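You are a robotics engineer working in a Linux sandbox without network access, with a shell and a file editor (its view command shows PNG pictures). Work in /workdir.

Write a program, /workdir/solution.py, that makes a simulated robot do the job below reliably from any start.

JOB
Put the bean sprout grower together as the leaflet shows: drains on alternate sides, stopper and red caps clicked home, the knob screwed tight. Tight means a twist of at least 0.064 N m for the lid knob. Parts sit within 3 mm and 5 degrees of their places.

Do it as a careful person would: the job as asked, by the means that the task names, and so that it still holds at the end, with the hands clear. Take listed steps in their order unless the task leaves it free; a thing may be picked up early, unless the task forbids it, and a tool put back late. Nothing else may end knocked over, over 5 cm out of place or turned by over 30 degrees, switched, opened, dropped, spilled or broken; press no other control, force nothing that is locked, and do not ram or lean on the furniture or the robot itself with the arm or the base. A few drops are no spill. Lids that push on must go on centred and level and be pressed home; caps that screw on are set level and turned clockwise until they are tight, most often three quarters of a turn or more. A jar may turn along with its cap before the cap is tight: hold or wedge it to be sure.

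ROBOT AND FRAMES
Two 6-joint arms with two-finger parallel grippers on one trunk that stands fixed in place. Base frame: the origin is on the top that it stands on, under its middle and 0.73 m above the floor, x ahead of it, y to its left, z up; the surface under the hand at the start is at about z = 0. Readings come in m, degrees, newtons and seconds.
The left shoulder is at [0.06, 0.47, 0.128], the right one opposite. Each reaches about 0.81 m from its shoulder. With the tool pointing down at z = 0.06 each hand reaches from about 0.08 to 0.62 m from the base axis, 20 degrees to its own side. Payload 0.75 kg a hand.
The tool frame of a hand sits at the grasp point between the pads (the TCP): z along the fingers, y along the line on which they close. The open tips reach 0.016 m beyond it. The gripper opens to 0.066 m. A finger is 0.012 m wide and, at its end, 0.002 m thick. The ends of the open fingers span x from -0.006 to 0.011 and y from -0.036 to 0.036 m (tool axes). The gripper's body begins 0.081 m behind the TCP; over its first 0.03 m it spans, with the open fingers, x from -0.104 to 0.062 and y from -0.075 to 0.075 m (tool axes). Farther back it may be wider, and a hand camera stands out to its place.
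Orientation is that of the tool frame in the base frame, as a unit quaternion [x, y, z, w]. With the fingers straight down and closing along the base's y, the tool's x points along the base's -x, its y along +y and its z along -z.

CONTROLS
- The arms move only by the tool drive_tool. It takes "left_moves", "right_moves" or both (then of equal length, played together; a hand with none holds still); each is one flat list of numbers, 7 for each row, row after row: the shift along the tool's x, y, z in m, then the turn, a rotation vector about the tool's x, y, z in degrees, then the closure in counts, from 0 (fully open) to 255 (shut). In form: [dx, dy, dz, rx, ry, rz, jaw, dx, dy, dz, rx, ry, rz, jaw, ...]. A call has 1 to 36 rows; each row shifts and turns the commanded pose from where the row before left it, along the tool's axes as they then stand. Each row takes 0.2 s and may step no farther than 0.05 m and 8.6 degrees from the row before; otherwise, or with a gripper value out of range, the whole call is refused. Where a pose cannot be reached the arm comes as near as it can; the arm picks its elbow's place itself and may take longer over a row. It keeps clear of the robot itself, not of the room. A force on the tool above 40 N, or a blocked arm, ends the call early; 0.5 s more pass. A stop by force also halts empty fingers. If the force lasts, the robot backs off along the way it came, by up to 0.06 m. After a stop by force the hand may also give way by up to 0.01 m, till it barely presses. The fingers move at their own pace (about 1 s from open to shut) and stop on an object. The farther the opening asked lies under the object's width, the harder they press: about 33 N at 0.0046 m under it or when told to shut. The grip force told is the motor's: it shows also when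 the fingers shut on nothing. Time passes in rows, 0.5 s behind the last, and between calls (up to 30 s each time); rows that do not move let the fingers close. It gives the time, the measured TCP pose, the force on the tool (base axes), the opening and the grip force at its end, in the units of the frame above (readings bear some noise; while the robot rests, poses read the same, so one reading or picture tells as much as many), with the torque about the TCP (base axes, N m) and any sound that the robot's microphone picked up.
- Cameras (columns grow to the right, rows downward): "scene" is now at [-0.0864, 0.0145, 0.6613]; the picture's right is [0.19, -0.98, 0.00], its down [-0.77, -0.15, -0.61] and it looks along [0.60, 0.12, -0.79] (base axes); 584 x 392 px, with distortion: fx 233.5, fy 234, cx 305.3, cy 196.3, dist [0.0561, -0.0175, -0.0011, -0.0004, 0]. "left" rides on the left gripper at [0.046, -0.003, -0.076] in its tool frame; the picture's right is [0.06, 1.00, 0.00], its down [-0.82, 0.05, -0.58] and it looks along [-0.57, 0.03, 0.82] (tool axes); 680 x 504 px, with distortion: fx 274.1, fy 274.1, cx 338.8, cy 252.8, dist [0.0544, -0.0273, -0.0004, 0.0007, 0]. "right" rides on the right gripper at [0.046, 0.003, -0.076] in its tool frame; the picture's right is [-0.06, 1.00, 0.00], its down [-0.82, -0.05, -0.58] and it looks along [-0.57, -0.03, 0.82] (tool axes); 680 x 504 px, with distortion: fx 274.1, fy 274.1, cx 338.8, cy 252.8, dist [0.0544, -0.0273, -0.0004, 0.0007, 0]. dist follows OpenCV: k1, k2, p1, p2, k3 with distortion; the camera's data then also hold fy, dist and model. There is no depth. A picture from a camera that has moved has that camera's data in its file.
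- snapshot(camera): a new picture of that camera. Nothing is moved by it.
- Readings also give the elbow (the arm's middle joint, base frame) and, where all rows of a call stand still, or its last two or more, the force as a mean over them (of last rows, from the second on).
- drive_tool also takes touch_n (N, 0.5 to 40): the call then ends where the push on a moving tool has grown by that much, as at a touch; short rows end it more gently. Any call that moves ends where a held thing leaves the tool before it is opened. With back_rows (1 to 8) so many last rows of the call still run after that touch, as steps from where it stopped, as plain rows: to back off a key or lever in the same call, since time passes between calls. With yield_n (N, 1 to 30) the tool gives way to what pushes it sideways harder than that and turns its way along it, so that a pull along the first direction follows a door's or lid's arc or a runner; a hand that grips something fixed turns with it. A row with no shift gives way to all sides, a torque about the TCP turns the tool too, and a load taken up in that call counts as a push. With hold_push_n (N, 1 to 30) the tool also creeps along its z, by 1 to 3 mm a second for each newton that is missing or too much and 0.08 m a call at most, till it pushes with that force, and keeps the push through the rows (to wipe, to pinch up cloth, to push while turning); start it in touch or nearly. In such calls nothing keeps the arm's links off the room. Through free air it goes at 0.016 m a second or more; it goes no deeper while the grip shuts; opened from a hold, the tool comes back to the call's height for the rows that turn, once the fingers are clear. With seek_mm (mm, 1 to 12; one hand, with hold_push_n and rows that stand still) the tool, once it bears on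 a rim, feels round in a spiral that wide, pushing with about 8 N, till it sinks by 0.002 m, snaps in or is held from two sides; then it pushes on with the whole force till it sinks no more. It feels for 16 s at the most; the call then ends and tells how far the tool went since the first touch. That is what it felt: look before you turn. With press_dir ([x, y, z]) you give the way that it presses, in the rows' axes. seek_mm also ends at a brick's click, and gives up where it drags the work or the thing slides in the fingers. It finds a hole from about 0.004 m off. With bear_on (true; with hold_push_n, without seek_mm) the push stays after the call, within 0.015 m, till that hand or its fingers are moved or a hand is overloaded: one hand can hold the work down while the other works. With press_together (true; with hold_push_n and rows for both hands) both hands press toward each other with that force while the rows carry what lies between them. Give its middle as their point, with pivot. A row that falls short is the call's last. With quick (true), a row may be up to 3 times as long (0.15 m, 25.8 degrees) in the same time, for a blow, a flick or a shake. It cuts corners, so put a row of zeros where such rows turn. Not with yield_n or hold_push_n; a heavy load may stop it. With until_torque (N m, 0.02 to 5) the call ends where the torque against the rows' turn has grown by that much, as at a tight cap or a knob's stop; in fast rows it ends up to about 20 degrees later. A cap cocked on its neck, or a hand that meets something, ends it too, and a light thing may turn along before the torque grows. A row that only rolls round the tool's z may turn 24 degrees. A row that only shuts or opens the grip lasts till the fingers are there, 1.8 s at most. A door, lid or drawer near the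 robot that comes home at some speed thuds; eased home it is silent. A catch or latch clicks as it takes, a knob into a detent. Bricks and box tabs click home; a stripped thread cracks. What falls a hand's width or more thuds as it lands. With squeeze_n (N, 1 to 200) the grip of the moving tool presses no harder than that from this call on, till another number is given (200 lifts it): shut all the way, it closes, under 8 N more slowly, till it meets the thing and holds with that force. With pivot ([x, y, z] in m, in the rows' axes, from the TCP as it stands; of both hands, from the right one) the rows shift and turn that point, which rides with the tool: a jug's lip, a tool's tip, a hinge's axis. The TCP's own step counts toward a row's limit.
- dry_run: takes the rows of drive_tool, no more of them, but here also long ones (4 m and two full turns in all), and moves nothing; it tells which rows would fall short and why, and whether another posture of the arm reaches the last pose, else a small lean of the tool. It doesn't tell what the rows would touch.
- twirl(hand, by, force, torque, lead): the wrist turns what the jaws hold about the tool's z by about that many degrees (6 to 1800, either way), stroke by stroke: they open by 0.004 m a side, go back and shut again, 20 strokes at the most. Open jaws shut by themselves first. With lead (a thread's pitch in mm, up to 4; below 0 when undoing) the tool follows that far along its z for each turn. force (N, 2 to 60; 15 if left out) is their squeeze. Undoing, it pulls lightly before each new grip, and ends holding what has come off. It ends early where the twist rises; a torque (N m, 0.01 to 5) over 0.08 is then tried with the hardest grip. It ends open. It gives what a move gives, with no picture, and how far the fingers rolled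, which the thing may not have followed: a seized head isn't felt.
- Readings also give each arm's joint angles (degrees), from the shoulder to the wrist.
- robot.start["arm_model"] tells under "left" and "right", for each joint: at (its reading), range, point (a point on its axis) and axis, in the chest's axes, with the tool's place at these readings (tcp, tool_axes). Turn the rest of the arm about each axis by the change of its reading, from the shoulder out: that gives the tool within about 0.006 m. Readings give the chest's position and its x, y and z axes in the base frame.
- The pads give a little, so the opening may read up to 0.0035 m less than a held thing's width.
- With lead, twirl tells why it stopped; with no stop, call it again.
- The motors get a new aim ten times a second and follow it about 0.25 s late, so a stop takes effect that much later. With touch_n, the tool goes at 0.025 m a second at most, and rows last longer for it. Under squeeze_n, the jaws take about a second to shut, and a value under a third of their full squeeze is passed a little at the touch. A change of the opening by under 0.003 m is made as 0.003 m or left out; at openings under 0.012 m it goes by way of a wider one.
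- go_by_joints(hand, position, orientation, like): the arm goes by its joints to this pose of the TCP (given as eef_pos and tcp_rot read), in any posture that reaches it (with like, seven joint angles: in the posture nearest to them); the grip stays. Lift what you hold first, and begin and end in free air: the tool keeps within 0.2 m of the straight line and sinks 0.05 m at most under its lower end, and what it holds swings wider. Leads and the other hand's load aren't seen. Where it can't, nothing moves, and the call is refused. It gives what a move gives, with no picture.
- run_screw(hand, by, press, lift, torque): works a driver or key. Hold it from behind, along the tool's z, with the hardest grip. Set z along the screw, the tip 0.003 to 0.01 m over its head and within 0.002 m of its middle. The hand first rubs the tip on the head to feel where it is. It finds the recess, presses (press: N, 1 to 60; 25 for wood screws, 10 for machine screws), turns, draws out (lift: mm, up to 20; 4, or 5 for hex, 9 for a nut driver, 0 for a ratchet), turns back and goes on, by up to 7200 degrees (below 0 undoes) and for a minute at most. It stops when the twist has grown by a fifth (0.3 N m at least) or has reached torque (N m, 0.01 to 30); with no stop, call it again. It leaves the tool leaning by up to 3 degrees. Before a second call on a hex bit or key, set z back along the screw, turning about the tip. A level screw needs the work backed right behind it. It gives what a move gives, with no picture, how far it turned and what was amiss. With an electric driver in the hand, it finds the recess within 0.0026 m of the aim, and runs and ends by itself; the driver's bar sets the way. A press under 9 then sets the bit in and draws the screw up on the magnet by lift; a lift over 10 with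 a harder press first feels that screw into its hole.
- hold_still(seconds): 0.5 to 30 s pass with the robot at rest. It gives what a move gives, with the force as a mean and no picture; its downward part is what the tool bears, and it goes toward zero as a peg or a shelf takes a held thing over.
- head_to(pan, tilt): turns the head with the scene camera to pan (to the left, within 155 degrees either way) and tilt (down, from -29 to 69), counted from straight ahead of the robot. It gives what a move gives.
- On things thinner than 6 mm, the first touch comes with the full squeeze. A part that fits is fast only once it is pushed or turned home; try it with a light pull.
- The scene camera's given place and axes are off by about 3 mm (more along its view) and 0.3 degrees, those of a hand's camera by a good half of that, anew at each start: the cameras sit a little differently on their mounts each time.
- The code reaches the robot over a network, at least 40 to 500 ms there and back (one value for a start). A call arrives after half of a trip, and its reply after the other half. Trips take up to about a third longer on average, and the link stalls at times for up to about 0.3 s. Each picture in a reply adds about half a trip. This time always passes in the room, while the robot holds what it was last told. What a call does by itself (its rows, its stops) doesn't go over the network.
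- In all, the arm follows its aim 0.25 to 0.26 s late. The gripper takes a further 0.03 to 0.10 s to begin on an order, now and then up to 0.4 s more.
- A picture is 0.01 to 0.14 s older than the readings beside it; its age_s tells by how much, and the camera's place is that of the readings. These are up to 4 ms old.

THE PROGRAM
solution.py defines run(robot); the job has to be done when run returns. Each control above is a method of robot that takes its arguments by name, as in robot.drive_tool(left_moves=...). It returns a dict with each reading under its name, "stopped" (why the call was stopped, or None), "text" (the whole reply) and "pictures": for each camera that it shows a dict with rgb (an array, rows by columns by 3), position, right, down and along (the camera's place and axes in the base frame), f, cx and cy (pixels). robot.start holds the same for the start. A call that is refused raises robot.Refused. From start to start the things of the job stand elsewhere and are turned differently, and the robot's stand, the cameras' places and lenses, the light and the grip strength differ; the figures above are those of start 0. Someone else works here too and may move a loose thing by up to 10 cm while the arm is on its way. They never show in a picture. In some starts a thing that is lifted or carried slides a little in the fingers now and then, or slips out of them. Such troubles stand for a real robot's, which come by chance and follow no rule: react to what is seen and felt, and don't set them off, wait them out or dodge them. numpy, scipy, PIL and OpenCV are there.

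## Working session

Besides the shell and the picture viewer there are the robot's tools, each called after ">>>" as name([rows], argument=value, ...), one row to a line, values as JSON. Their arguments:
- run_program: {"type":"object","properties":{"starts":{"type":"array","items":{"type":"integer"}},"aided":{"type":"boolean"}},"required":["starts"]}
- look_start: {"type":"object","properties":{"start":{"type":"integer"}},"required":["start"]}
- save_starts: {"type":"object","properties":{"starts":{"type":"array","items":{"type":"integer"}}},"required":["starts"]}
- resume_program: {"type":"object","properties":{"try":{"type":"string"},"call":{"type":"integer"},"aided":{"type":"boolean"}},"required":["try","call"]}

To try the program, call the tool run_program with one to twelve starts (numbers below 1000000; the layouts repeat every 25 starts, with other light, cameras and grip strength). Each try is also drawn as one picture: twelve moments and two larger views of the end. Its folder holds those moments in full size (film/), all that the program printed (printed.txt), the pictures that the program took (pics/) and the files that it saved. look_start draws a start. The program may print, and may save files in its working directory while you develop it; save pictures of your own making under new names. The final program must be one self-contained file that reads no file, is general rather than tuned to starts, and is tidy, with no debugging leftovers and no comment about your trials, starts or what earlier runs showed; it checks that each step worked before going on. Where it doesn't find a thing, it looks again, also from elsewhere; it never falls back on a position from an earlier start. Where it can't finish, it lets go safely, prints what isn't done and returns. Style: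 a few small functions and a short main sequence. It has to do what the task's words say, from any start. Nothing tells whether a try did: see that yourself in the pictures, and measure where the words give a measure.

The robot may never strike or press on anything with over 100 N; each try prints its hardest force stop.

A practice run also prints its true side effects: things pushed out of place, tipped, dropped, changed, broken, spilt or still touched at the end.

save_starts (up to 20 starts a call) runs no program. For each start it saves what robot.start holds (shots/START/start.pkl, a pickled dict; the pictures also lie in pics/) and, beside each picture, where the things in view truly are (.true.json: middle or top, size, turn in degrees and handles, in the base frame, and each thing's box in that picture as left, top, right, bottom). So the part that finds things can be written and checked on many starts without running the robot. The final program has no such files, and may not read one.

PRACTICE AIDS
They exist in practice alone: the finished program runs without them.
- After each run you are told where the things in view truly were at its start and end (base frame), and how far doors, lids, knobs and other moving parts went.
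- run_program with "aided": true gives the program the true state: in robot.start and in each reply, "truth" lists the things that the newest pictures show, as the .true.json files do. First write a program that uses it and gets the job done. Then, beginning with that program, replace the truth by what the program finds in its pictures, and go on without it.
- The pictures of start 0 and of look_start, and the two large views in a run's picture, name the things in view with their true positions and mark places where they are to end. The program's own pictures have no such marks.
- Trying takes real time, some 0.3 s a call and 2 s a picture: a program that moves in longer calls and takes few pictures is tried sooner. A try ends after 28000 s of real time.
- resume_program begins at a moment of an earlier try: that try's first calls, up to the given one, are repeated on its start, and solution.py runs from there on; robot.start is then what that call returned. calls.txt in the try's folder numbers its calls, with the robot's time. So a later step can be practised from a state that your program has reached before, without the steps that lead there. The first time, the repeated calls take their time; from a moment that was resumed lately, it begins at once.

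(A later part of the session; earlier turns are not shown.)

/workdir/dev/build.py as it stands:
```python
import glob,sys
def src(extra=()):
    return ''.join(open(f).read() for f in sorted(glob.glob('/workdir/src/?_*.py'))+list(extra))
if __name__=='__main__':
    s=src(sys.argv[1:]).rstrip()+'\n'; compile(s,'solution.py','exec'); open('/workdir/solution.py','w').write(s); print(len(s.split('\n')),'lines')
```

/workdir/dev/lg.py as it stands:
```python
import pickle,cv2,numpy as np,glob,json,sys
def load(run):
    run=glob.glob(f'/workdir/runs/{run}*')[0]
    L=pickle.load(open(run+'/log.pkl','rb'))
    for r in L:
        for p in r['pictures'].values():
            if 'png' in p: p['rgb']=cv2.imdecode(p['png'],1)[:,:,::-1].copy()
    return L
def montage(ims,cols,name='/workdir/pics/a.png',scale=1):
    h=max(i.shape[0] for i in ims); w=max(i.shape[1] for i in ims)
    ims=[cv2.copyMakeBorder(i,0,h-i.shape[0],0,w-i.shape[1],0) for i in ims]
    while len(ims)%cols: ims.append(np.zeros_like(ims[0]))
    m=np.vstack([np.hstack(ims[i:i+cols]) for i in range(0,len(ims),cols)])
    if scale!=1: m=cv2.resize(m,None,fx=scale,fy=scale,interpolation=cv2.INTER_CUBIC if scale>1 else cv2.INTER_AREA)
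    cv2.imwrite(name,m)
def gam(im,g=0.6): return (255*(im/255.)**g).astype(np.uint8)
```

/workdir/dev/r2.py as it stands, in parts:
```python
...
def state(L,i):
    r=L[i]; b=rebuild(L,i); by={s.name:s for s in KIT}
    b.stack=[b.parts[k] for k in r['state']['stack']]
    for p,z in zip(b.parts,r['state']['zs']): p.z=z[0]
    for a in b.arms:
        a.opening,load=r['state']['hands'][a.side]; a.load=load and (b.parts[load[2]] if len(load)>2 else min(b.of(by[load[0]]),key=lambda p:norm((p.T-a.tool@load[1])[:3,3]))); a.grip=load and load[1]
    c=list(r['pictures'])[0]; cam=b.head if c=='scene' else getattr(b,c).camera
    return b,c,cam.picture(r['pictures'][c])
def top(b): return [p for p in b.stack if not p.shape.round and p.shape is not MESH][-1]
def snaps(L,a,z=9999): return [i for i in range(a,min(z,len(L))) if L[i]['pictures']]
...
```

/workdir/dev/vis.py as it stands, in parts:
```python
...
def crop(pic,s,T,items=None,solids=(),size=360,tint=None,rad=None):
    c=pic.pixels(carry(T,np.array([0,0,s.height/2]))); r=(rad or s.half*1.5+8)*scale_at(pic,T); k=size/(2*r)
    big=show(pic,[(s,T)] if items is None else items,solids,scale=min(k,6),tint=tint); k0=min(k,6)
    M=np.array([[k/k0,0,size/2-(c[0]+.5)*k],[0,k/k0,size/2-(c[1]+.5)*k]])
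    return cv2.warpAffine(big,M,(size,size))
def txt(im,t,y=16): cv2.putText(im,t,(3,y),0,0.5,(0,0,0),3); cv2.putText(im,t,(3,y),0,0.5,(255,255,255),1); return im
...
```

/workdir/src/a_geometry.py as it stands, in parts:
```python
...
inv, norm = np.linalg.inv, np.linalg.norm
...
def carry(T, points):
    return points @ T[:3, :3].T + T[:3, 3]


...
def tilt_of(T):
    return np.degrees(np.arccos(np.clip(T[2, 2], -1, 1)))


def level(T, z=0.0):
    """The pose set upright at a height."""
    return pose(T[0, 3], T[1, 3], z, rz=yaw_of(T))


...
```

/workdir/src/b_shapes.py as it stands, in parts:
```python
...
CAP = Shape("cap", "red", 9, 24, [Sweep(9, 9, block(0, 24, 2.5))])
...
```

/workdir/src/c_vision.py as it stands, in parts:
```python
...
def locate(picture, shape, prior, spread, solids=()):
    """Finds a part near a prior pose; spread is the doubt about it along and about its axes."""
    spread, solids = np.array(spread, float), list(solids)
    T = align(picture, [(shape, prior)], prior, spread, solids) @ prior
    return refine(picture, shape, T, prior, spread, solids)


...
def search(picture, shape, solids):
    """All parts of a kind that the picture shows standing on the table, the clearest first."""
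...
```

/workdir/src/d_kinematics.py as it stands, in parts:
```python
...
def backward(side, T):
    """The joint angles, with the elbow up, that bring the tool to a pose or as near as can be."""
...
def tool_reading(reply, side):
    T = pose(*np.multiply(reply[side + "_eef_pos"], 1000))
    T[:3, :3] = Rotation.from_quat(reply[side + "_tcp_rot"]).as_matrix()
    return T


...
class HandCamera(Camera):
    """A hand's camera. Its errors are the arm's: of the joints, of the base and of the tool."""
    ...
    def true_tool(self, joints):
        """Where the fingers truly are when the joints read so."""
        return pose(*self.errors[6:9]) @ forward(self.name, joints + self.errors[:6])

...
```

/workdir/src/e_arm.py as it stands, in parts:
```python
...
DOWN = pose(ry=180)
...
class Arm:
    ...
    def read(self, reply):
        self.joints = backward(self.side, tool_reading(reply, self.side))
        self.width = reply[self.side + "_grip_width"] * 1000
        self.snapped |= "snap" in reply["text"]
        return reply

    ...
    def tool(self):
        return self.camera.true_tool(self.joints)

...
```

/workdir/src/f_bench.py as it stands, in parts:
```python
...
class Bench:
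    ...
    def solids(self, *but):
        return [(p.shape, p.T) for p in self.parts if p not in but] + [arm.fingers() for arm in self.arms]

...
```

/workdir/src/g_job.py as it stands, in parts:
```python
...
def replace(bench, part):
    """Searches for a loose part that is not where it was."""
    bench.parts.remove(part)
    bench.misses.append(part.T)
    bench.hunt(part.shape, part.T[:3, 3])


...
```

```bash
cd /workdir/dev; n=$(grep -n TROUBLE ../runs/025_start233/notes.txt | head -1 | cut -d: -f1); sed -n "$((n-32)),$((n+8))p" ../runs/025_start233/notes.txt | sed 's/  */ /g; s/\(\.[0-9]\)[0-9]*/\1/g; s/ score.*//' | cut -c1-130 | tr '\n' ';'; echo; echo; ./nt 025 232 "^spot" 1 24; n=$(grep -n TROUBLE ../runs/025_start230/notes.txt | head -1 | cut -d: -f1); sed -n "$((n-6)),$((n))p" ../runs/025_start230/notes.txt | cut -c1-330; python3 stops.py 025 2 230;  n=$(grep -n TROUBLE ../runs/025_start215/notes.txt | head -1 | cut -d: -f1); sed -n "$((n-6)),$((n))p" ../runs/025_start215/notes.txt | cut -c1-150
```

```text
 sunk [ 2.0 1.2 14.4 0.8 -1.7 -0.2]; travel right 3 cost 0.0 0.0; find cap [-1. -1.3 -1.9 -0.4 0.9 -0. ] share 0.9 count 49; find green tray [-0.3 0.5 -0.9 -0.0 1.2 -0. ] share 0.8 count 112; find green tray [ 0.9 -0.6 0.5 -0.1 0.1 0.0] share 0.6 count 77; aim [ 0.6 -1.0 -0. -0.6 0.3 0.3] gap 7.6; aim [-0.1 -1.1 -0. -0.7 0.6 0.2] gap 5.2; aim [ 0.5 0.2 0. -0.3 0.5 0.2] gap 4.9; landing [ 0.5 0.2 0. -0.3 0.5 0.2] <215 55 130 yaw 47 tilt 3> <215 17 109 yaw 90 tilt 0>; sunk [ 1.1 1.2 12.2 0.5 -1.2 0.0]; travel right 3 cost 0.0 0.0; find cap [-0.7 -1.1 -1.7 -1.1 0.7 -0. ] share 1.0 count 53; find green tray [ 0.1 0. 0.5 0.3 0.1 -0.0] share 0.9 count 118; find green tray [ 0.2 0.1 0.5 0.0 0.1 -0.0] share 0.6 count 77; aim [-3.0 1.7 -0.0 0.0 -0.1 0.3] gap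 9.1; aim [-0.2 -1.2 -0. -0.2 -0.6 0.4] gap 6.8; aim [-0.0 -0.3 -0. -0.0 -0.6 0.4] gap 4.4; landing [-0.0 -0.3 -0. -0.0 -0.6 0.4] <216 57 132 yaw 46 tilt 5> <215 17 109 yaw 90 tilt 0>; sunk [ 3.6 5.9 7.6 1.1 -1.5 -0.0]; push [ 4.8 5.2 6.9 1.3 -1.7 -0.2 ] [-0.2, -4.5, -0.5]; push [ 5.2 5.7 6.9 1.4 -1.7 -0.2] [2.7, 9.1, 10.2]; push [ 5.2 5.9 7.0 1.7 -2.1 -0.1] [3.3, 10.2, 10.8]; push [ 5.5 6.2 6.7 2.0 -2.5 -0.1] [2.7, 6.7, 13.4]; push [ 5.6 6.2 6.4 2.1 -2.8 -0.1] [1.2, 7.5, 16.3]; push [ 5.9 6.7 5.7 2.4 -3.1 -0.1] [1.6, 5.3, 16.8]; push [ 5.9 7.0 4.9 2.6 -3.5 -0.1] [2.2, 4.4, 18.5]; push [ 6.1 7.4 4.6 2.8 -3.7 -0.1] [0.1, 2.9, 20.1]; push [ 7.0 8.3 4.4 3.1 -4.1 -0.2] [0.4, 2.1, 24.1]; push [ 7.2 8.6 4.0 3.4 -4.4 -0.4 ] [1.8, 3.6, 25.9]; push [ 8.2 9.4 3.6 3.7 -4.8 -0.5] [0.5, 5.5, 28.6]; push [ 8.3 10.6 3.0 4.0 -5.3 -0.5] [0.7, 5.8, 31.4]; push [ 9.6 11.9 2.2 4.4 -5.7 -0.5] [0.6, 7.6, 32.5]; TROUBLE the cap does not snap in 230; travel right 42 cost 0.3 0.0; travel right 15 cost 0.0 0.0; look left 1.0; travel left 8 cost 0.0 0.0; find green tray [ 1.0 -1.3 1.5 -0.0 0.4 0.0] share 0.9 count 135;plan 14.2 right [481.9 -93.8 0. 0. 0. -89.8] grip -75.0 4.9 place -90.0; travel left 8 cost 0.0 0.0; travel right 20 cost 0.0 0.0;

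spot [200. -42. 0. 0 0 -90.8];plan 5.4 left [250.0 -63.1 0. 0 0 -90.8] grip -1.4033418597069752e-14 0.0 place 0.0; travel left 12 cost 0.0 0.0; find basin [-0.5 0.6 0.1 0.1 0 -0.1] sh 0.9 n 172; at grip [-0.3 -0.3 0 0 0.0 -0.0]; closed 0.0; find basin [10.3 5.9 -2.7 -0.8 -0.5 12.4] sh 0.1 n 21;===== stopper 34;plan 18.3 right [503.4 -28.6 0. 0. 0. -90.] grip -75.0 19.9 place 0.0; travel left 12 cost 0.0 0.0; travel right 20 cost 0.0 0.0; find stopper [0.7 -1.8 0.3 0.0 0 -0.] sh 1.0 n 60; at grip [-3.0 0.9 4.5 -0.2 -0.4 0.0]; closed 21.8; TROUBLE the stopper is not in the fingers 43; travel right 20 cost 0.0 0.0; look right 0.8; travel right 9 cost 0.0 0.0; find basin [-6.8 4.1 0.5 -0.1 0.0 -0.1] sh 0.0 n 20; stack search [-24.4 -51.6 -0.4 0.4 0.0 -1.4] 0.9 237;plan 18.0 right [501.5 -29.3 0. 0. 0. -90.] grip 150.0 14.9 place 0.0; travel right 7 cost 0.0 0.0; find stopper [-1.8 -0.1 0.4 0.2 -0.1 -0.] sh 1.0 n 78; at grip [-0.2 1.4 -0.1 0.0 0.0 -0.0];

  travel left 9 cost 0.0 0.0
  travel right 8 cost 0.0 0.0
  find lid [ 1.04 -1.71 -1.03 -0.19 -0.42  0.01] share 1.00 count 79 score 0.74
  at grip [ 0.56 -0.64 -0.05  0.17  0.28  0.01]
  closed 22.700000000000003
   # 339 drive_tool stopped in row 4 (right hand): the held thing left the tool; the commanded pose is now the measured one ['stopped in row 4 (right hand): the held thing left the tool; the commanded pose is now the measured one']
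  TROUBLE the right arm has not got there 339
230 339 ['===== lid 331'] ['travel right', 'find lid', 'at grip', 'closed 22.700000000000003'] right rows 4 row 4 load lid from [ 413 -327   30] at [ 411 -326   62] j [ 16   9 112  12  54 -70] F [2 0 0] other [267 349 290]
  find mesh [ 0.21  1.14 -1.43 -1.34  0.27 -0.  ] share 0.88 count 85 score 0.61
  landing [-0.36  0.18 -0.1  -1.    0.82 -0.33] <204 -12 192 yaw -88 tilt 16>
  down [-1.19  1.43  2.16  0.61  0.47 -0.31]
  find mesh [ 0.  0.  0.  0. -0. -0.] share 0.00 count 0 score 0.00
  find mesh [-0.8  -0.66  2.45  0.17 -0.3  -0.37] share 0.68 count 57 score 0.19
  sits [-0.8  -0.66  2.45  0.17 -0.3  -0.37] <203 -12 145 yaw -88 tilt 0>
  TROUBLE the mesh does not sit 239
```

```bash
cd /workdir/dev; ./nt 025 233 "=====" 7 26; cat > s8.py <<'E'
from r2 import *
L=load('025_start233'); ims=[]
for i in snaps(L,175,225):
    b,c,pic=state(L,i); arm=getattr(b,c) if c!='scene' else None
    if arm is None or arm.load is None or arm.load.shape is not CAP: continue
    part=arm.load; part.T=arm.carried; base=top(b)
    f=locate(pic,CAP,arm.carried,(2,2,1.5,1.2,1.2,.01),b.solids(part)); fb=locate(pic,base.shape,level(base.T,base.z),(4,4,2,.7,.7,2),b.solids(base))
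    tc=min([t for t in L[i]['truth'] if t['name']=='siphon cap'],key=lambda t:norm(np.array(t['centre'])*1e3-f.T[:3,3])); tt=min([t for t in L[i]['truth'] if t['name']=='sprouting tray'],key=lambda t:norm(np.array(t['centre'])*1e3-fb.T[:3,3]-(0,0,22)))
    print(i,'est',carry(f.T,np.array([0,0,12]))-carry(fb.T,np.array([0,0,22])),round(tilt_of(f.T),1),'true',(np.array(tc['centre'])-tt['centre'])*1e3,tc['tilt'],'tooltilt',round(tilt_of(arm.tool@DOWN),1),arm.width)
    ims.append(txt(crop(pic,CAP,f.T,[(CAP,f.T),(base.shape,fb.T)],b.solids(part,base),size=420,rad=30),str(i)))
montage(ims[:6],3)
E
python3 s8.py
```

```text
===== cap 174;plan 14.1 right [483.0 -94.5 0. 0 0 -90.] grip -120.0 4.9 place -45.000000000000014; travel right 17 cost 0.3 0.3; find cap [0.3 -0.7 -0.4 0 0.0 0.] sh 0.9 n 67; at grip [0.0 -0.3 -1.1 0.1 0.0 -0.1]; closed 16.7; travel right 38 cost 0.0 0.0; find cap [0 0.5 -0.3 0.2 0.4 -0.] sh 0.9 n 51; find green tray [-1.2 0.6 -1.4 0.1 1.6 0.0] sh 0.8 n 110; find green tray [1.2 -1.0 0.7 0.0 0.1 0.0] sh 0.8 n 101; aim [-0.4 -0.8 0 -0.9 0.8 -0.4] gap 3.1; aim [-0.2 1.1 0. -0.5 0.7 -0.4] gap 3.5; aim [-1. -0.3 0 -0.9 1.1 -0.5] gap 3.5; aim [-0.7 -0.5 0 -1.0 0.9 -0.5] gap 3.5; aim [0.2 -0.2 0. -0.9 0.9 -0.4] gap 3.2; landing [0.2 -0.2 0. -0.9 0.9 -0.4] <215 53 127 yaw 47 tilt 1> <215 16 109 yaw 90 tilt 0>; sunk [2.0 1.2 14.4 0.8 -1.7 -0.2]; travel right 3 cost 0.0 0.0; find cap [-1. -1.3 -1.9 -0.4 0.9 -0.] sh 0.9 n 49; find green tray [-0.3 0.5 -0.9 0 1.2 -0.] sh 0.8 n 112; find green tray [0.9 -0.6 0.5 -0.1 0.1 0.0] sh 0.6 n 77; aim [0.6 -1.0 0 -0.6 0.3 0.3] gap 7.6; aim [-0.1 -1.1 0 -0.7 0.6 0.2] gap 5.2; aim [0.5 0.2 0. -0.3 0.5 0.2] gap 4.9; landing [0.5 0.2 0. -0.3 0.5 0.2] <215 55 130 yaw 47 tilt 3> <215 17 109 yaw 90 tilt 0>; sunk [1.1 1.2 12.2 0.5 -1.2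 0.0];

183 est [-0.95 36.31 61.19] 4.1 true [-2. 36. 60.] 4 tooltilt 9.1 16.7
185 est [ 0.09 35.53 17.41] 1.5 true [ 0. 36. 18.] 1 tooltilt 4.0 16.7
194 est [ 1.28 34.6  55.76] 3.6 true [ 0. 35. 57.] 2 tooltilt 9.4 16.7
196 est [ 1.01 36.02 21.27] 0.5 true [ 1. 37. 24.] 3 tooltilt 5.9 16.7
203 est [-1.22 34.06 54.72] 3.2 true [-2. 36. 59.] 4 tooltilt 10.1 16.7
205 est [-2.17 36.71 22.91] 0.1 true [-3. 39. 27.] 4 tooltilt 8.3 16.7
```

View /workdir/pics/a.png

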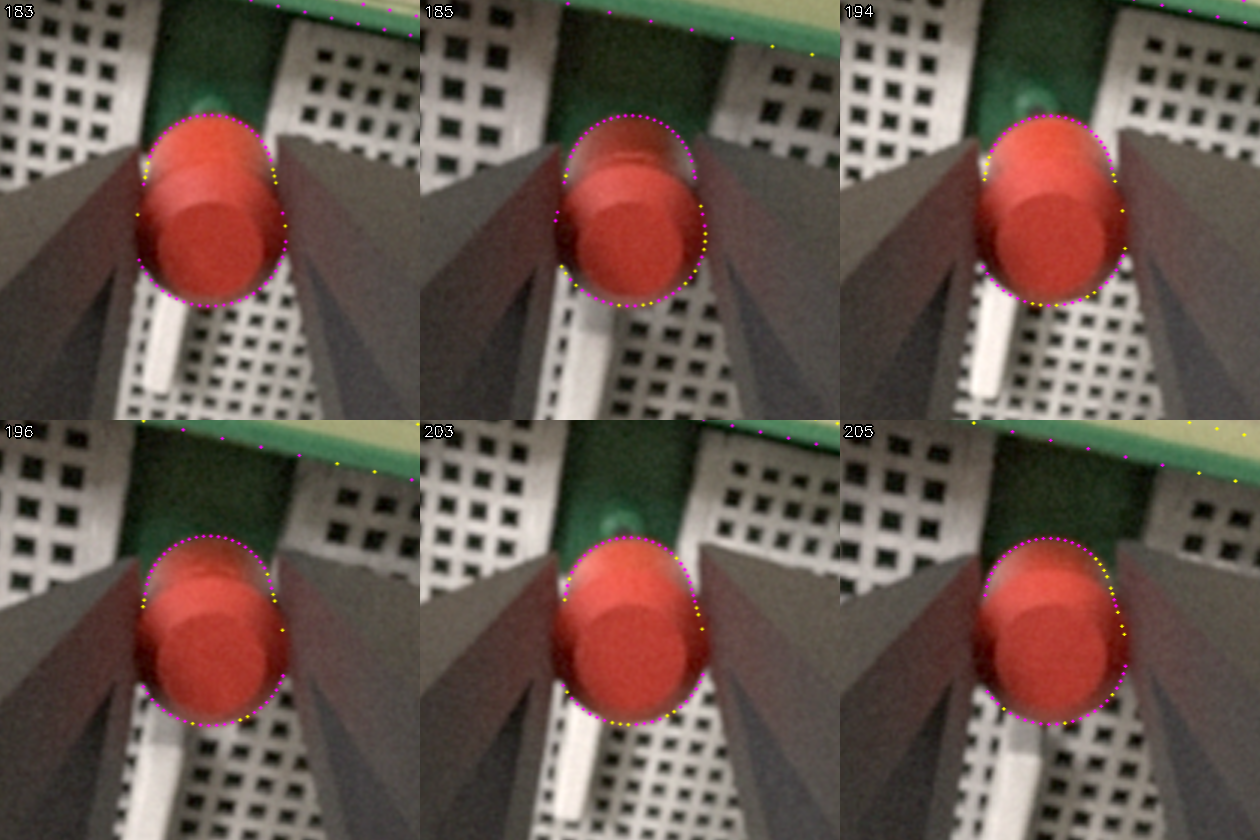

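```bash
cd /workdir/dev; python3 - <<'E'
import re,glob,numpy as np
for kind in('cap','stopper','knob'):
    rows=[]
    for f in sorted(glob.glob('../runs/02[345]_*/notes.txt')):
        cur=None;k=0
        for l in open(f):
            if l.startswith('====='): cur=' '.join(l.split()[1:-1]);k=0
            if cur==kind and l.startswith('  plan'[2:]): side=l.split()[2]
            if cur==kind and l.startswith('    aim'): gap=float(l.split()[-1])
            if cur==kind and l.startswith('  landing'): land=np.array(re.search(r'\[(.*?)\]',l).group(1).split(),float); tr=re.findall(r'<(.*?)>',l)
            if cur==kind and l.startswith('  sunk'):
                v=np.array(re.search(r'\[(.*?)\]',l).group(1).split(),float); k+=1; rows.append((f[8:20],k,side,gap,land[:2],v[:3],tr))
    lim={'cap':6,'stopper':5.5,'knob':8}[kind]
    first=[r for r in rows if r[1]==1]; print(kind,len(first),'first fails',sum(r[5][2]>lim for r in first),'z pct',np.percentile([r[5][2] for r in first],[10,50,75,90]))
    for r in rows:
        if r[5][2]>lim and kind!='stopper' or r[1]>1: print('  ',r[0],r[1],r[2],r[3],r[4],r[5],[t.replace('yaw ','').replace('tilt ','') for t in r[6]])
E
cat > s9.py <<'E'
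from r2 import *
L=load('025_start233'); b,c,pic=state(L,185); arm=b.right
for r in L[184:194]:
    if 'right_eef_pos' in r:
        j=backward('right',tool_reading(r,'right')); print(r['n'],len(r['kw']['right_moves'])//7,(arm.camera.true_tool(j)@arm.grip)[:3,3],j,r['right_contact_force'],[np.array(t['centre'])*1e3 for t in r['truth'] if t['name']=='siphon cap' and t['centre'][2]>.1])
E
python3 s9.py
```

```text
cap 115 first fails 5 z pct [-0.212  0.59   0.92   1.284]
   023_start113 1 left 8.2 [-0.59  0.13] [-0.86 -0.88 14.35] ['207 18 132 140 2', '209 -15 109 91 0']
   023_start113 2 left 5.6 [-0.53  0.53] [-0.7   2.88  6.86] ['207 18 130 140 1', '209 -16 109 91 0']
   023_start117 1 right 7.5 [-0.81 -0.03] [-2.49 -0.3   7.16] ['245 -122 93 -91 2', '243 -90 71 -88 0']
   023_start117 2 right 6.6 [-0.41  0.19] [0.33 0.48 0.68] ['246 -124 92 -100 2', '244 -89 71 -88 0']
   024_start214 1 left 11.8 [ 0.09 -0.41] [-0.75  0.57 14.08] ['200 28 212 -91 1', '209 -10 185 100 0']
   024_start214 2 left 11.0 [-0.57 -0.05] [-0.62 -0.8  -0.18] ['202 28 211 -90 1', '209 -10 185 100 0']
   024_start219 1 right 9.8 [1.33 1.41] [ 0.35  1.66 15.05] ['205 -11 209 -126 0', '204 -44 185 88 0']
   024_start219 2 right 4.8 [-0.54  0.4 ] [-0.28 -0.87  0.36] ['206 -10 204 -125 1', '204 -43 185 88 0']
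   025_start233 1 right 3.2 [ 0.27 -0.22] [ 2.01  1.27 14.43] ['215 53 127 47 1', '215 16 109 90 0']
   025_start233 2 right 4.9 [0.54 0.27] [ 1.19  1.22 12.27] ['215 55 130 47 3', '215 17 109 90 0']
   025_start233 3 right 4.4 [-0.06 -0.3 ] [3.61 5.92 7.68] ['216 57 132 46 5', '215 17 109 90 0']
   025_start233 4 right 7.1 [-0.58  0.39] [-0.26 -0.3  -1.09] ['215 54 131 75 0', '215 18 109 90 0']
stopper 31 first fails 3 z pct [-0.09   0.78   1.325  2.01 ]
   023_start117 2 left 3.6 [-0.28  0.55] [ 0.38 -0.35  0.41] ['243 -88 34 -162 2', '243 -87 28 -88 0']
   023_start118 2 left 6.0 [-0.19 -0.17] [0.89 0.11 2.85] ['291 38 34 -83 2', '291 39 28 -89 0']
   025_start249 2 left 8.4 [0.44 0.51] [ 1.17 -0.72  1.28] ['209 -10 38 -38 2', '209 -10 28 -88 0']
knob 24 first fails 2 z pct [2.661  3.48   4.1175 4.882 ]
   023_start113 1 right 9.9 [0.33 0.36] [ 0.7   2.64 11.33] ['207 -17 260 -39 1', '208 -13 219 -89 0']
   023_start113 2 right 5.8 [ 0.51 -0.62] [-0.8   2.01  2.74] ['208 -17 256 -50 1', '208 -13 219 -89 0']
   024_start214 1 right 5.7 [0.62 0.06] [ 1.01  1.67 11.19] ['208 -9 256 -6 1', '208 -8 219 -79 0']
   024_start214 2 right 3.8 [-0.56 -0.26] [0.88 0.43 3.62] ['207 -9 253 -6 1', '208 -8 219 -79 0']
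184 7 [215.53  52.47 114.77] [ 72.65  36.89  51.05   3.89  86.71 147.8 ] [-1.0, -6.8, -1.1] [array([215.,  52., 127.])]
186 2 [214.22  54.03 115.11] [ 72.72  36.95  50.91   4.17  86.56 147.93] [-0.4, -3.0, 0.3] [array([214.,  53., 127.])]
187 2 [214.77  52.49 115.18] [ 72.7   37.08  50.63   3.96  87.15 147.96] [-3.0, -10.7, -2.9] [array([214.,  52., 127.])]
188 2 [215.16  52.5  115.19] [ 72.73  37.04  50.7    3.81  87.05 147.98] [-2.2, -8.0, -1.6] [array([215.,  52., 127.])]
189 2 [215.6   53.44 114.87] [ 72.66  37.3   50.32   3.93  87.14 147.83] [-3.1, -11.1, -1.8] [array([215.,  53., 127.])]
190 5 [215.9   54.4  110.24] [ 72.85  37.73  50.42   3.48  86.76 148.08] [-3.0, -11.6, 6.5] [array([216.,  54., 122.])]
191 6 [215.74  55.62 110.08] [ 72.58  34.65  56.04   4.26  81.17 147.3 ] [2.8, 8.4, 12.5] [array([215.,  54., 122.])]
192 5 [215.4   56.23 133.66] [ 72.51  35.11  50.74   4.54  86.16 147.37] [-4.0, -14.3, -3.8] [array([215.,  55., 146.])]
193 8 [215.93  54.17 153.91] [ 72.54  31.69  53.02   4.2   84.35 147.42] [5.4, 16.1, 4.0] [array([215.,  52., 166.])]
```

```bash
cd /workdir/dev; cat > s10.py <<'E'
from vis import *
import pickle,glob
out={}
for d in sorted(glob.glob('../runs/02[45]_*')):
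    L=pickle.load(open(d+'/log.pkl','rb')); N=open(d+'/notes.txt').read()
    # calls: sink is followed by the move; find by load and z steps
    for i in range(2,len(L)-1):
        for side in('left','right'):
            r=L[i]
            if side+'_moves' not in r['kw']: continue
            h=r['state']['hands'][side][1]
            if not h or h[0] not in('cap','stopper','knob') or not r['state']['stack']: continue
            a,c=r['state']['arms'][side][1],L[i-1]['state']['arms'][side][1]
            if abs(a-c)[1]>0.5 and abs(np.delete(a-c,1)).max()<1e-9:
                cam=HandCamera.__new__(HandCamera); cam.name=side; cam.errors=r['state']['errors'][side]
                z=lambda k:(cam.true_tool(backward(side,tool_reading(L[k],side)))@h[1])[2,3]
                base=[r['state']['parts'][k] for k in r['state']['stack'] if r['state']['parts'][k][0] in('basin','green tray','blue tray','lid')][-1]
                seat=base[1][2,3]+{'cap':8,'stopper':3,'knob':24}[h[0]]
                out.setdefault(h[0],[]).append((round(z(i+1)-seat,1),round(z(i)-seat,1)))
for k,v in out.items():
    v=np.array(v); ok=v[:,0]<{'cap':4.5,'stopper':5.5,'knob':8}[k]; print(k,len(v),'ok first-sink z',np.percentile(v[ok,1],[0,10,50,90,100]),'final',np.percentile(v[ok,0],[0,50,100]),'fails',v[~ok].tolist())
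E
python3 s10.py
```

```text
stopper 21 ok first-sink z [1.6  3.68 4.7  5.88 6.8 ] final [-0.6   0.75  2.  ] fails [[8.5, 9.2]]
cap 82 ok first-sink z [ 3.4  5.9  7.9 14.5 15.8] final [-1.    0.45  4.1 ] fails [[14.2, 14.6], [15.1, 15.4], [4.5, 15.2], [14.3, 14.5], [12.2, 12.2], [7.6, 11.4]]
knob 18 ok first-sink z [ 2.5   3.76  4.3   6.04 11.3 ] final [2.3 3.5 5. ] fails [[11.2, 11.4]]
```

```bash
cd /workdir; wc -l src/*.py; cat dev/build.py; cat dev/m.py
```

```text
   62 src/a_geometry.py
  158 src/b_shapes.py
  298 src/c_vision.py
  148 src/d_kinematics.py
  225 src/e_arm.py
  216 src/f_bench.py
  164 src/g_job.py
  364 src/h_place.py
 1635 total
import glob,sys
def src(extra=()):
    return ''.join(open(f).read() for f in sorted(glob.glob('/workdir/src/?_*.py'))+list(extra))
if __name__=='__main__':
    s=src(sys.argv[1:]).rstrip()+'\n'; compile(s,'solution.py','exec'); open('/workdir/solution.py','w').write(s); print(len(s.split('\n')),'lines')
run=dev(run)
```

```bash
cd /workdir; cat src/h_place.py
```

```text
# ---------------------------------------------------------------- placing parts

# For each kind: how high over its seat it first meets the part below.
ENTRIES = {STOPPER: 9.5, CAP: 16, KNOB: 12}
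GAP = 6
STROKE = 145
FINE = np.array([0.8, 0.8, 9, 1.3, 1.3, 0.5])


def find_base(bench, picture, base):
    """Whether a picture shows the top of the stack where it was. If it shows it elsewhere, that is noted."""
    before = level(base.T, base.z)
    found = find_standing(bench, picture, base)
    if not found:
        fits = [locate(picture, base.shape, pose(x, y) @ before, (18, 18, 2, 0.7, 0.7, 6), bench.solids(*bench.stack))
                for x in range(-100, 101, 40) for y in range(-100, 101, 40)]
        fit = max(fits, key=lambda fit: fit.share * fit.count)
        note("  stack search", vector(inv(before) @ fit.T), fit.share, fit.count)
        if fit.share > 0.7 and fit.count > 50:
            base.T = fit.T
    for part in bench.stack:
        if part is not base:
            part.T = level(base.T, base.z) @ inv(before) @ part.T
    return found


def watch(bench, arm, picture, part):
    """Sees how a part lies in the hand."""
    spread = (2, 2, 1.5, 1.2, 1.2, 0.01) if part.shape.round else (3, 3, 3, 2, 2, 2)
    if not (holds(arm, part.shape) and any(find(bench, picture, part, arm.carried, np.multiply(spread, k)) for k in (1, 3, 6))):
        raise Trouble(f"the {part.shape.name} is not seen in the hand")
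    arm.hold(part)


def go_over(bench, arm, part, entry, gap):
    bench.travel(arm, arm.camera.true_tool(arm.poised(entry, gap)), [part], descent=24)


def let_go(arm):
    """Opens the fingers a little, less if one meets a wall, and lifts the hand."""
    held = arm.width
    arm.set_jaws(held + 12)
    if arm.width < held + 9.5:
        arm.set_jaws(held + 7)
    arm.load = None
    arm.move(pose(z=50) @ arm.tool, 15)


def set_down(bench, arm, part, T):
    """Stands the part in the hand on the table."""
    go_over(bench, arm, part, T, GAP + 2)
    arm.move(arm.holding_at(pose(z=-3) @ T), 4, learn=False)
    part.T, part.z = level(arm.carried), 0.0
    let_go(arm)


def post_watcher(bench, arm, part, base, place, entry):
    """Has the load wait beside the stack, and the free hand's camera look at the stack's top."""
    watcher = bench.other(arm)
    for _ in range(3):
        T = arm.holding_at(base.T @ entry)
        aside = (SHOULDERS[arm.side] - T[:3, 3]) * (0.28, 0.28, 0) + (0, 0, 30)
        way = [T, arm.holding_at(base.T @ place), pose(z=60) @ T, pose(*aside) @ T]
        bench.park(watcher)
        bench.travel(arm, way[-1], [part])
        room = np.vstack([arm.loaded(arm.camera.joints_for(U)) for U in way])
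        target = base.T[:3, 3] + (0, 0, base.shape.height + 10)
        part.T = arm.carried
        if find_base(bench, bench.look(watcher, target, 240, (40, 55), room, screens=[(Fingers(0), T)]), base):
            return watcher
    raise Trouble("the stack is not seen well")


def sits(part, goal, within=2.0):
    miss = vector(inv(goal) @ part.T)
    note("  sits", miss, true_near(part.shape, part.T))
    return norm(miss[:2]) < 4 and abs(miss[2]) < within and norm(miss[3:5]) < within and abs(miss[5]) < 4


def ease_in(bench, arm, watcher, part, inside):
    """Lowers a load past the rim. While an edge rests on the rim, it is shifted toward its low side."""
    for depth in (2, 4, 6, 7):
        arm.sink(inside[2, 3] - depth)
        find(bench, watcher.camera.picture(), part, arm.carried, (3, 3, 3, 4, 4, 1))
        miss = inv(inside) @ part.T
        note("  sunk", vector(miss), vector(inv(inside) @ arm.carried), true_near(part.shape, part.T))
        if miss[2, 3] + part.shape.half * abs(miss[2, :2]).sum() < 0.6 * NESTING:
            return True
        if tilt_of(miss) < 1:
            return False
        arm.trim(inside, np.r_[1.6 * miss[:2, 2] / norm(miss[:2, 2]), np.zeros(4)])
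    return False


def line_up(bench, arm, watcher, part, entry):
    """Holds the load just over the pose in which it is to enter, as the watching camera shows it."""
    go_over(bench, arm, part, entry, GAP + 2)
    for _ in range(3):
        watch(bench, arm, watcher.camera.picture(), part)
        if (abs(arm.landing(arm.joints, entry)) < 1.2 * FINE).all():
            break
        arm.aim(entry, GAP, FINE)
    note("  landing", arm.landing(arm.joints, entry), true_near(part.shape, part.T))


def leave_seated(bench, arm, watcher, part, goal):
    """Lets go, and sees with either hand's camera that the part sits."""
    let_go(arm)
    part.z = goal[2, 3]
    if not any(find(bench, looker.camera.picture(), part, goal, (2,) * 6) and sits(part, goal)
               for looker in (watcher, arm)):
        raise Trouble(f"the {part.shape.name} does not sit")
    bench.park(watcher)


def nest(bench, arm, part, base, place):
    """Sets a tray or the lid on the stack. Further tries vary along the line of sight, which is seen worst."""
    rise = pose(z=NESTING)
    watcher = post_watcher(bench, arm, part, base, place, place @ rise)
    goal = base.T @ place
    sight = (goal - watcher.tool)[:2, 3] / apart(goal, watcher.tool)
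    for nudge in (0, 0, 1.5, -1.5):
        line_up(bench, arm, watcher, part, pose(*nudge * sight) @ goal @ rise)
        if ease_in(bench, arm, watcher, part, goal):
            return leave_seated(bench, arm, watcher, part, goal)
        arm.follow(arm.line(arm.joints, arm.poised(goal @ rise, GAP + 4), 6))
    raise Trouble(f"the {part.shape.name} does not go in")


def slide_in(bench, arm, part, base, place):
    """Lays a mesh into a tray. It is a close fit, so it goes in aslant, the edge near the arm first."""
    side = np.sign(carry(inv(base.T @ place), SHOULDERS[arm.side])[0])
    way = [place @ pose(side * x, 0, z, ry=side * slant)
           for x, z, slant in ((-5, 50, 14), (-4.5, 42, 14), (1.5, 30, 14), (1.5, 18, 13), (0.5, 6, 4), (0, -1, 0))]
    watcher = post_watcher(bench, arm, part, base, place, way[0])
    for _ in range(3):
        line_up(bench, arm, watcher, part, base.T @ way[0])
        arm.lead([arm.holding_at(base.T @ T) for T in way[1:]], 3, learn=False)
        note("  down", vector(inv(base.T @ place) @ arm.carried))
        if (arm.carried - base.T @ place)[2, 3] < 8:
            return leave_seated(bench, arm, watcher, part, base.T @ place)
        arm.lead([arm.holding_at(base.T @ T) for T in (way[3], way[1], pose(z=15) @ way[0])], 6)
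    raise Trouble("the mesh does not go in")


def slip_on(bench, arm, part, base, place):
    """Brings a small part into its hole or onto its peg, by the camera of the hand that holds it."""
    rise = pose(z=ENTRIES[part.shape])
    for nudge in ((0, 0), (0, 0), (2, 0), (-2, 0), (0, 2), (0, -2)):
        go_over(bench, arm, part, base.T @ place @ rise, 45)
        picture = arm.camera.picture()
        watch(bench, arm, picture, part)
        if not find_base(bench, picture, base):
            continue
        arm.follow(arm.line(arm.joints, arm.poised(base.T @ place @ rise, GAP + 2), 8))
        find_base(bench, arm.camera.picture(), base)
        goal = base.T @ place @ pose(*nudge)
        arm.aim(goal @ rise, GAP, FINE * (0.8, 0.8, 1, 1.2, 1.2, 9))
        note("  landing", arm.landing(arm.joints, goal @ rise), true_near(part.shape, arm.carried), true_near(base.shape, base.T))
        arm.sink((goal @ rise)[2, 3] - 8)
        arm.move(arm.holding_at(goal @ pose(z=-2)), 4, learn=False)
        note("  sunk", vector(inv(goal) @ arm.carried))
        if arm.snapped or (arm.carried - goal)[2, 3] < ENTRIES[part.shape] - 4:
            return
        arm.move(pose(z=25) @ arm.tool, 8)
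    raise Trouble(f"the {part.shape.name} does not go on")


def stance(arm, lower=0):
    """The tool pose, upright and centred, for the small part in the hand."""
    T = upright(arm.tool)
    T[:3, 3] = arm.carried[:3, 3] + (0, 0, BITES[arm.load.shape][0] + TIP - lower)
    return T


def grip_anew(arm, shape, joints):
    """Lets go of a small part that stands on its peg, and grips it again at other joint angles."""
    arm.ease()
    arm.set_jaws(BITES[shape][1] + 11)
    arm.follow(list(np.linspace(arm.joints, joints, 4)[1:]), learn=False)
    arm.settle(arm.camera.true_tool(joints), 1.2, 3)
    arm.set_jaws(0)


def click_home(bench, arm, part, base, place):
    """Fits the stopper or a cap and pushes ever harder till it snaps in."""
    arm.snapped = False
    slip_on(bench, arm, part, base, place)
    if not arm.snapped and tilt_of(arm.tool @ DOWN) > 3:
        part.T = arm.carried
        grip_anew(arm, part.shape, arm.camera.joints_for(stance(arm)))
        arm.hold(part)
    with contextlib.suppress(Trouble):
        for _ in range(13):
            if not arm.snapped:
                arm.push(4)
                note("  push", vector(inv(base.T @ place) @ arm.carried), LOG[-1][arm.side + "_contact_force"])
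    arm.ease()
    if not arm.snapped:
        raise Trouble(f"the {part.shape.name} does not snap in")
    let_go(arm)


def screw_on(bench, arm, part, base, place):
    """Sets the knob on its stud and turns it, stroke by stroke, till a fresh grip finds it tight."""
    arm.snapped, turned = False, 0
    slip_on(bench, arm, part, base, place)
    wound_back = np.r_[arm.camera.joints_for(stance(arm, 2))[:5], -STROKE]
    arm.load, part.T, part.z = None, base.T @ place, base.z + place[2, 3]
    for _ in range(9):
        with contextlib.suppress(Trouble):
            grip_anew(arm, KNOB, wound_back)
            arm.push(5)
            if turned > 360 and arm.twist(36, 2) and holds(arm, KNOB):
                note("  tight", arm.joints[5] + STROKE, LOG[-1][arm.side + "_ft_torque"], true_near(KNOB, part.T))
                arm.ease()
                return let_go(arm)
            arm.twist(STROKE - arm.joints[5], 8)
            turned += (arm.joints[5] + STROKE) * holds(arm, KNOB)
            note("  twisted", turned, arm.width, arm.tool[:3, 3], true_near(KNOB, part.T))
    raise Stuck("the knob does not come tight")


def free_hands(bench):
    """Stands back what a hand still holds and parks both."""
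    for arm in sorted(bench.arms, key=lambda arm: arm.opening > 0):
        part = arm.load
        if part is not None:
            part.T, part.z = level(arm.carried), 0.0
            if holds(arm, part.shape):
                arm.move(pose(z=45) @ arm.tool, 15)
                bench.park(bench.other(arm))
                set_down(bench, arm, part, part.home)
        if arm.opening == 0:
            let_go(arm)
    for arm in bench.arms:
        bench.park(arm)


def shift(bench, shape, margin, bother):
    """Stands a part of a kind on a spot with a free margin, where it is least bother."""
    def cost(T):
        return bench.crowding(carry_balls(T, shape.balls + (0, 0, margin, margin)), moving) + bother(T)

    moving = [part for part in bench.of(shape) if part.in_the_way]
    spot = min((pose(x, y, rz=-90) for x in range(70, 440, 15) for y in range(-300, 301, 15)), key=cost)
    note("  shift", shape.name, vector(spot), cost(spot))
    arm, part, turned = fetch(bench, shape, Part(shape, spot), np.eye(4))
    arm.move(pose(z=30) @ arm.tool, 15)
    set_down(bench, arm, part, spot @ turned)


def put(bench, shape, base, place, fit):
    """Takes a part of a kind and fits it in a place on the base, trying anew if that fails."""
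    note("=====", shape.name, bench.robot.n)
    failure = None
    for _ in range(6):
        try:
            if failure:
                free_hands(bench)
                top = base.T[:3, 3] + (0, 0, base.shape.height)
                with contextlib.suppress(Trouble):
                    find_base(bench, bench.look(bench.nearest_arm(top), top, 230, (10, 45)), base)
            if isinstance(failure, Unreachable):
                shift(bench, shape, 30, lambda T: stretch(T)[1] / 20 + max(170 - (T - base.T)[0, 3], 0) / 5)
            arm, part, turned = fetch(bench, shape, base, place)
            arm.move(pose(z=30) @ arm.tool, 15)
            fit(bench, arm, part, base, turned)
        except (Trouble, bench.robot.Refused) as trouble:
            failure = trouble
            print(f"Trying again: {trouble}.")
            note("  TROUBLE", trouble, bench.robot.n)
        else:
            part.T, part.z = base.T @ turned, base.z + place[2, 3]
            bench.stack.append(part)
            return part
    raise Stuck(f"the {shape.name} is not in its place")


def lane(basin, T):
    """Balls that fill the basin's way to a pose."""
    return np.vstack([carry_balls(U, BASIN.balls) for U in (T, level((T + basin.T) / 2))])


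def work_spot(bench, basin):
    """A spot where both hands reach the top of the finished stack, with few parts in the way to it."""
    def cost(T):
        (near, far), balls = stretch(T), lane(basin, T)
        return (bench.crowding(balls + (0, 0, 8, 8), bench.parts)
                + sum(min(max(20 - part.gap(balls), 0) ** 2 / 30, 2) for part in bench.parts if part is not basin)
                + max(near - 480, 0) / 5 + max(far - 510, 0) / 20 + abs(T[0, 3] - 200) / 40)

    return min((pose(x, y, rz=yaw) for x in range(180, 330, 10) for y in range(-90, 91, 6)
                for yaw in (-90, yaw_of(basin.T))), key=cost)


def clear_way(bench):
    """Moves aside what lies between the basin and the spot for it, and tells that spot."""
    for _ in range(4):
        basin = bench.of(BASIN)[0]
        spot = work_spot(bench, basin)
        note("spot", vector(spot))
        part = min((part for part in bench.parts if part is not basin), key=lambda part: part.gap(lane(basin, spot)))
        if part.gap(lane(basin, spot)) > 12:
            return spot
        part.in_the_way = True
        with contextlib.suppress(Trouble):
            shift(bench, part.shape, 10, lambda T: apart(T, part.T) / 100
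                  + max(30 - Part(part.shape, T).gap(lane(basin, spot)), 0))
        part.in_the_way = False
        free_hands(bench)
    return level(basin.T)


def draw_near(bench):
    """Slides the basin, which is too heavy to be lifted, to a handy spot with its label to the robot."""
    spot = clear_way(bench)
    try:
        arm, basin, _ = fetch(bench, BASIN, Part(BASIN, spot), np.eye(4))
        way = [pose(z=10) @ arm.tool, arm.holding_at(pose(z=10) @ spot)]
        arm.lead(way + way[-1:], 5, learn=False)
        note("  drawn", vector(arm.carried), LOG[-1][arm.side + "_contact_force"], true_near(BASIN, arm.carried))
    except Trouble as trouble:
        print(f"The basin stays where it is: {trouble}.")
    if not bench.of(BASIN):
        raise Stuck("the basin is not to be seen")
    basin = bench.of(BASIN)[0]
    for arm in bench.arms:
        if arm.load is not None:
            arm.move(arm.holding_at(level(arm.carried)), 4, learn=False)
            basin.T = level(arm.carried)
            let_go(arm)
            find(bench, arm.camera.picture(), basin, basin.T, (7, 7, 2, 0.7, 0.7, 5))
    return basin


# ---------------------------------------------------------------- the job

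def assemble(bench):
    top = draw_near(bench)
    bench.stack = [top]
    put(bench, STOPPER, top, pose(z=3), click_home)
    for shape, turn in ((GREEN, 0), (GREEN, 180), (GREEN, 180), (BLUE, 180)):
        top = put(bench, shape, top, pose(z=top.shape.height - NESTING, rz=turn), nest)
        if shape is GREEN:
            put(bench, MESH, top, pose(z=FLOOR), slide_in)
        put(bench, CAP, top, pose(PIPE_X, 0, FLOOR), click_home)
    top = put(bench, LID, top, pose(z=top.shape.height - NESTING, rz=180), nest)
    put(bench, KNOB, top, pose(z=24), screw_on)


def run(robot):
    bench = Bench(robot)
    note(setattr(robot, "bench", bench))
    try:
        bench.survey()
        assemble(bench)
        print("The grower is put together.")
    except (Stuck, Trouble, robot.Refused) as trouble:
        left = [f"{count} x {shape.name}" for shape in KIT
                if (count := KIT[shape] - sum(part.shape is shape for part in bench.stack))]
        print(f"Giving up: {trouble}. Not fitted: {', '.join(left)}.")
    with contextlib.suppress(Trouble, robot.Refused):
        free_hands(bench)
```

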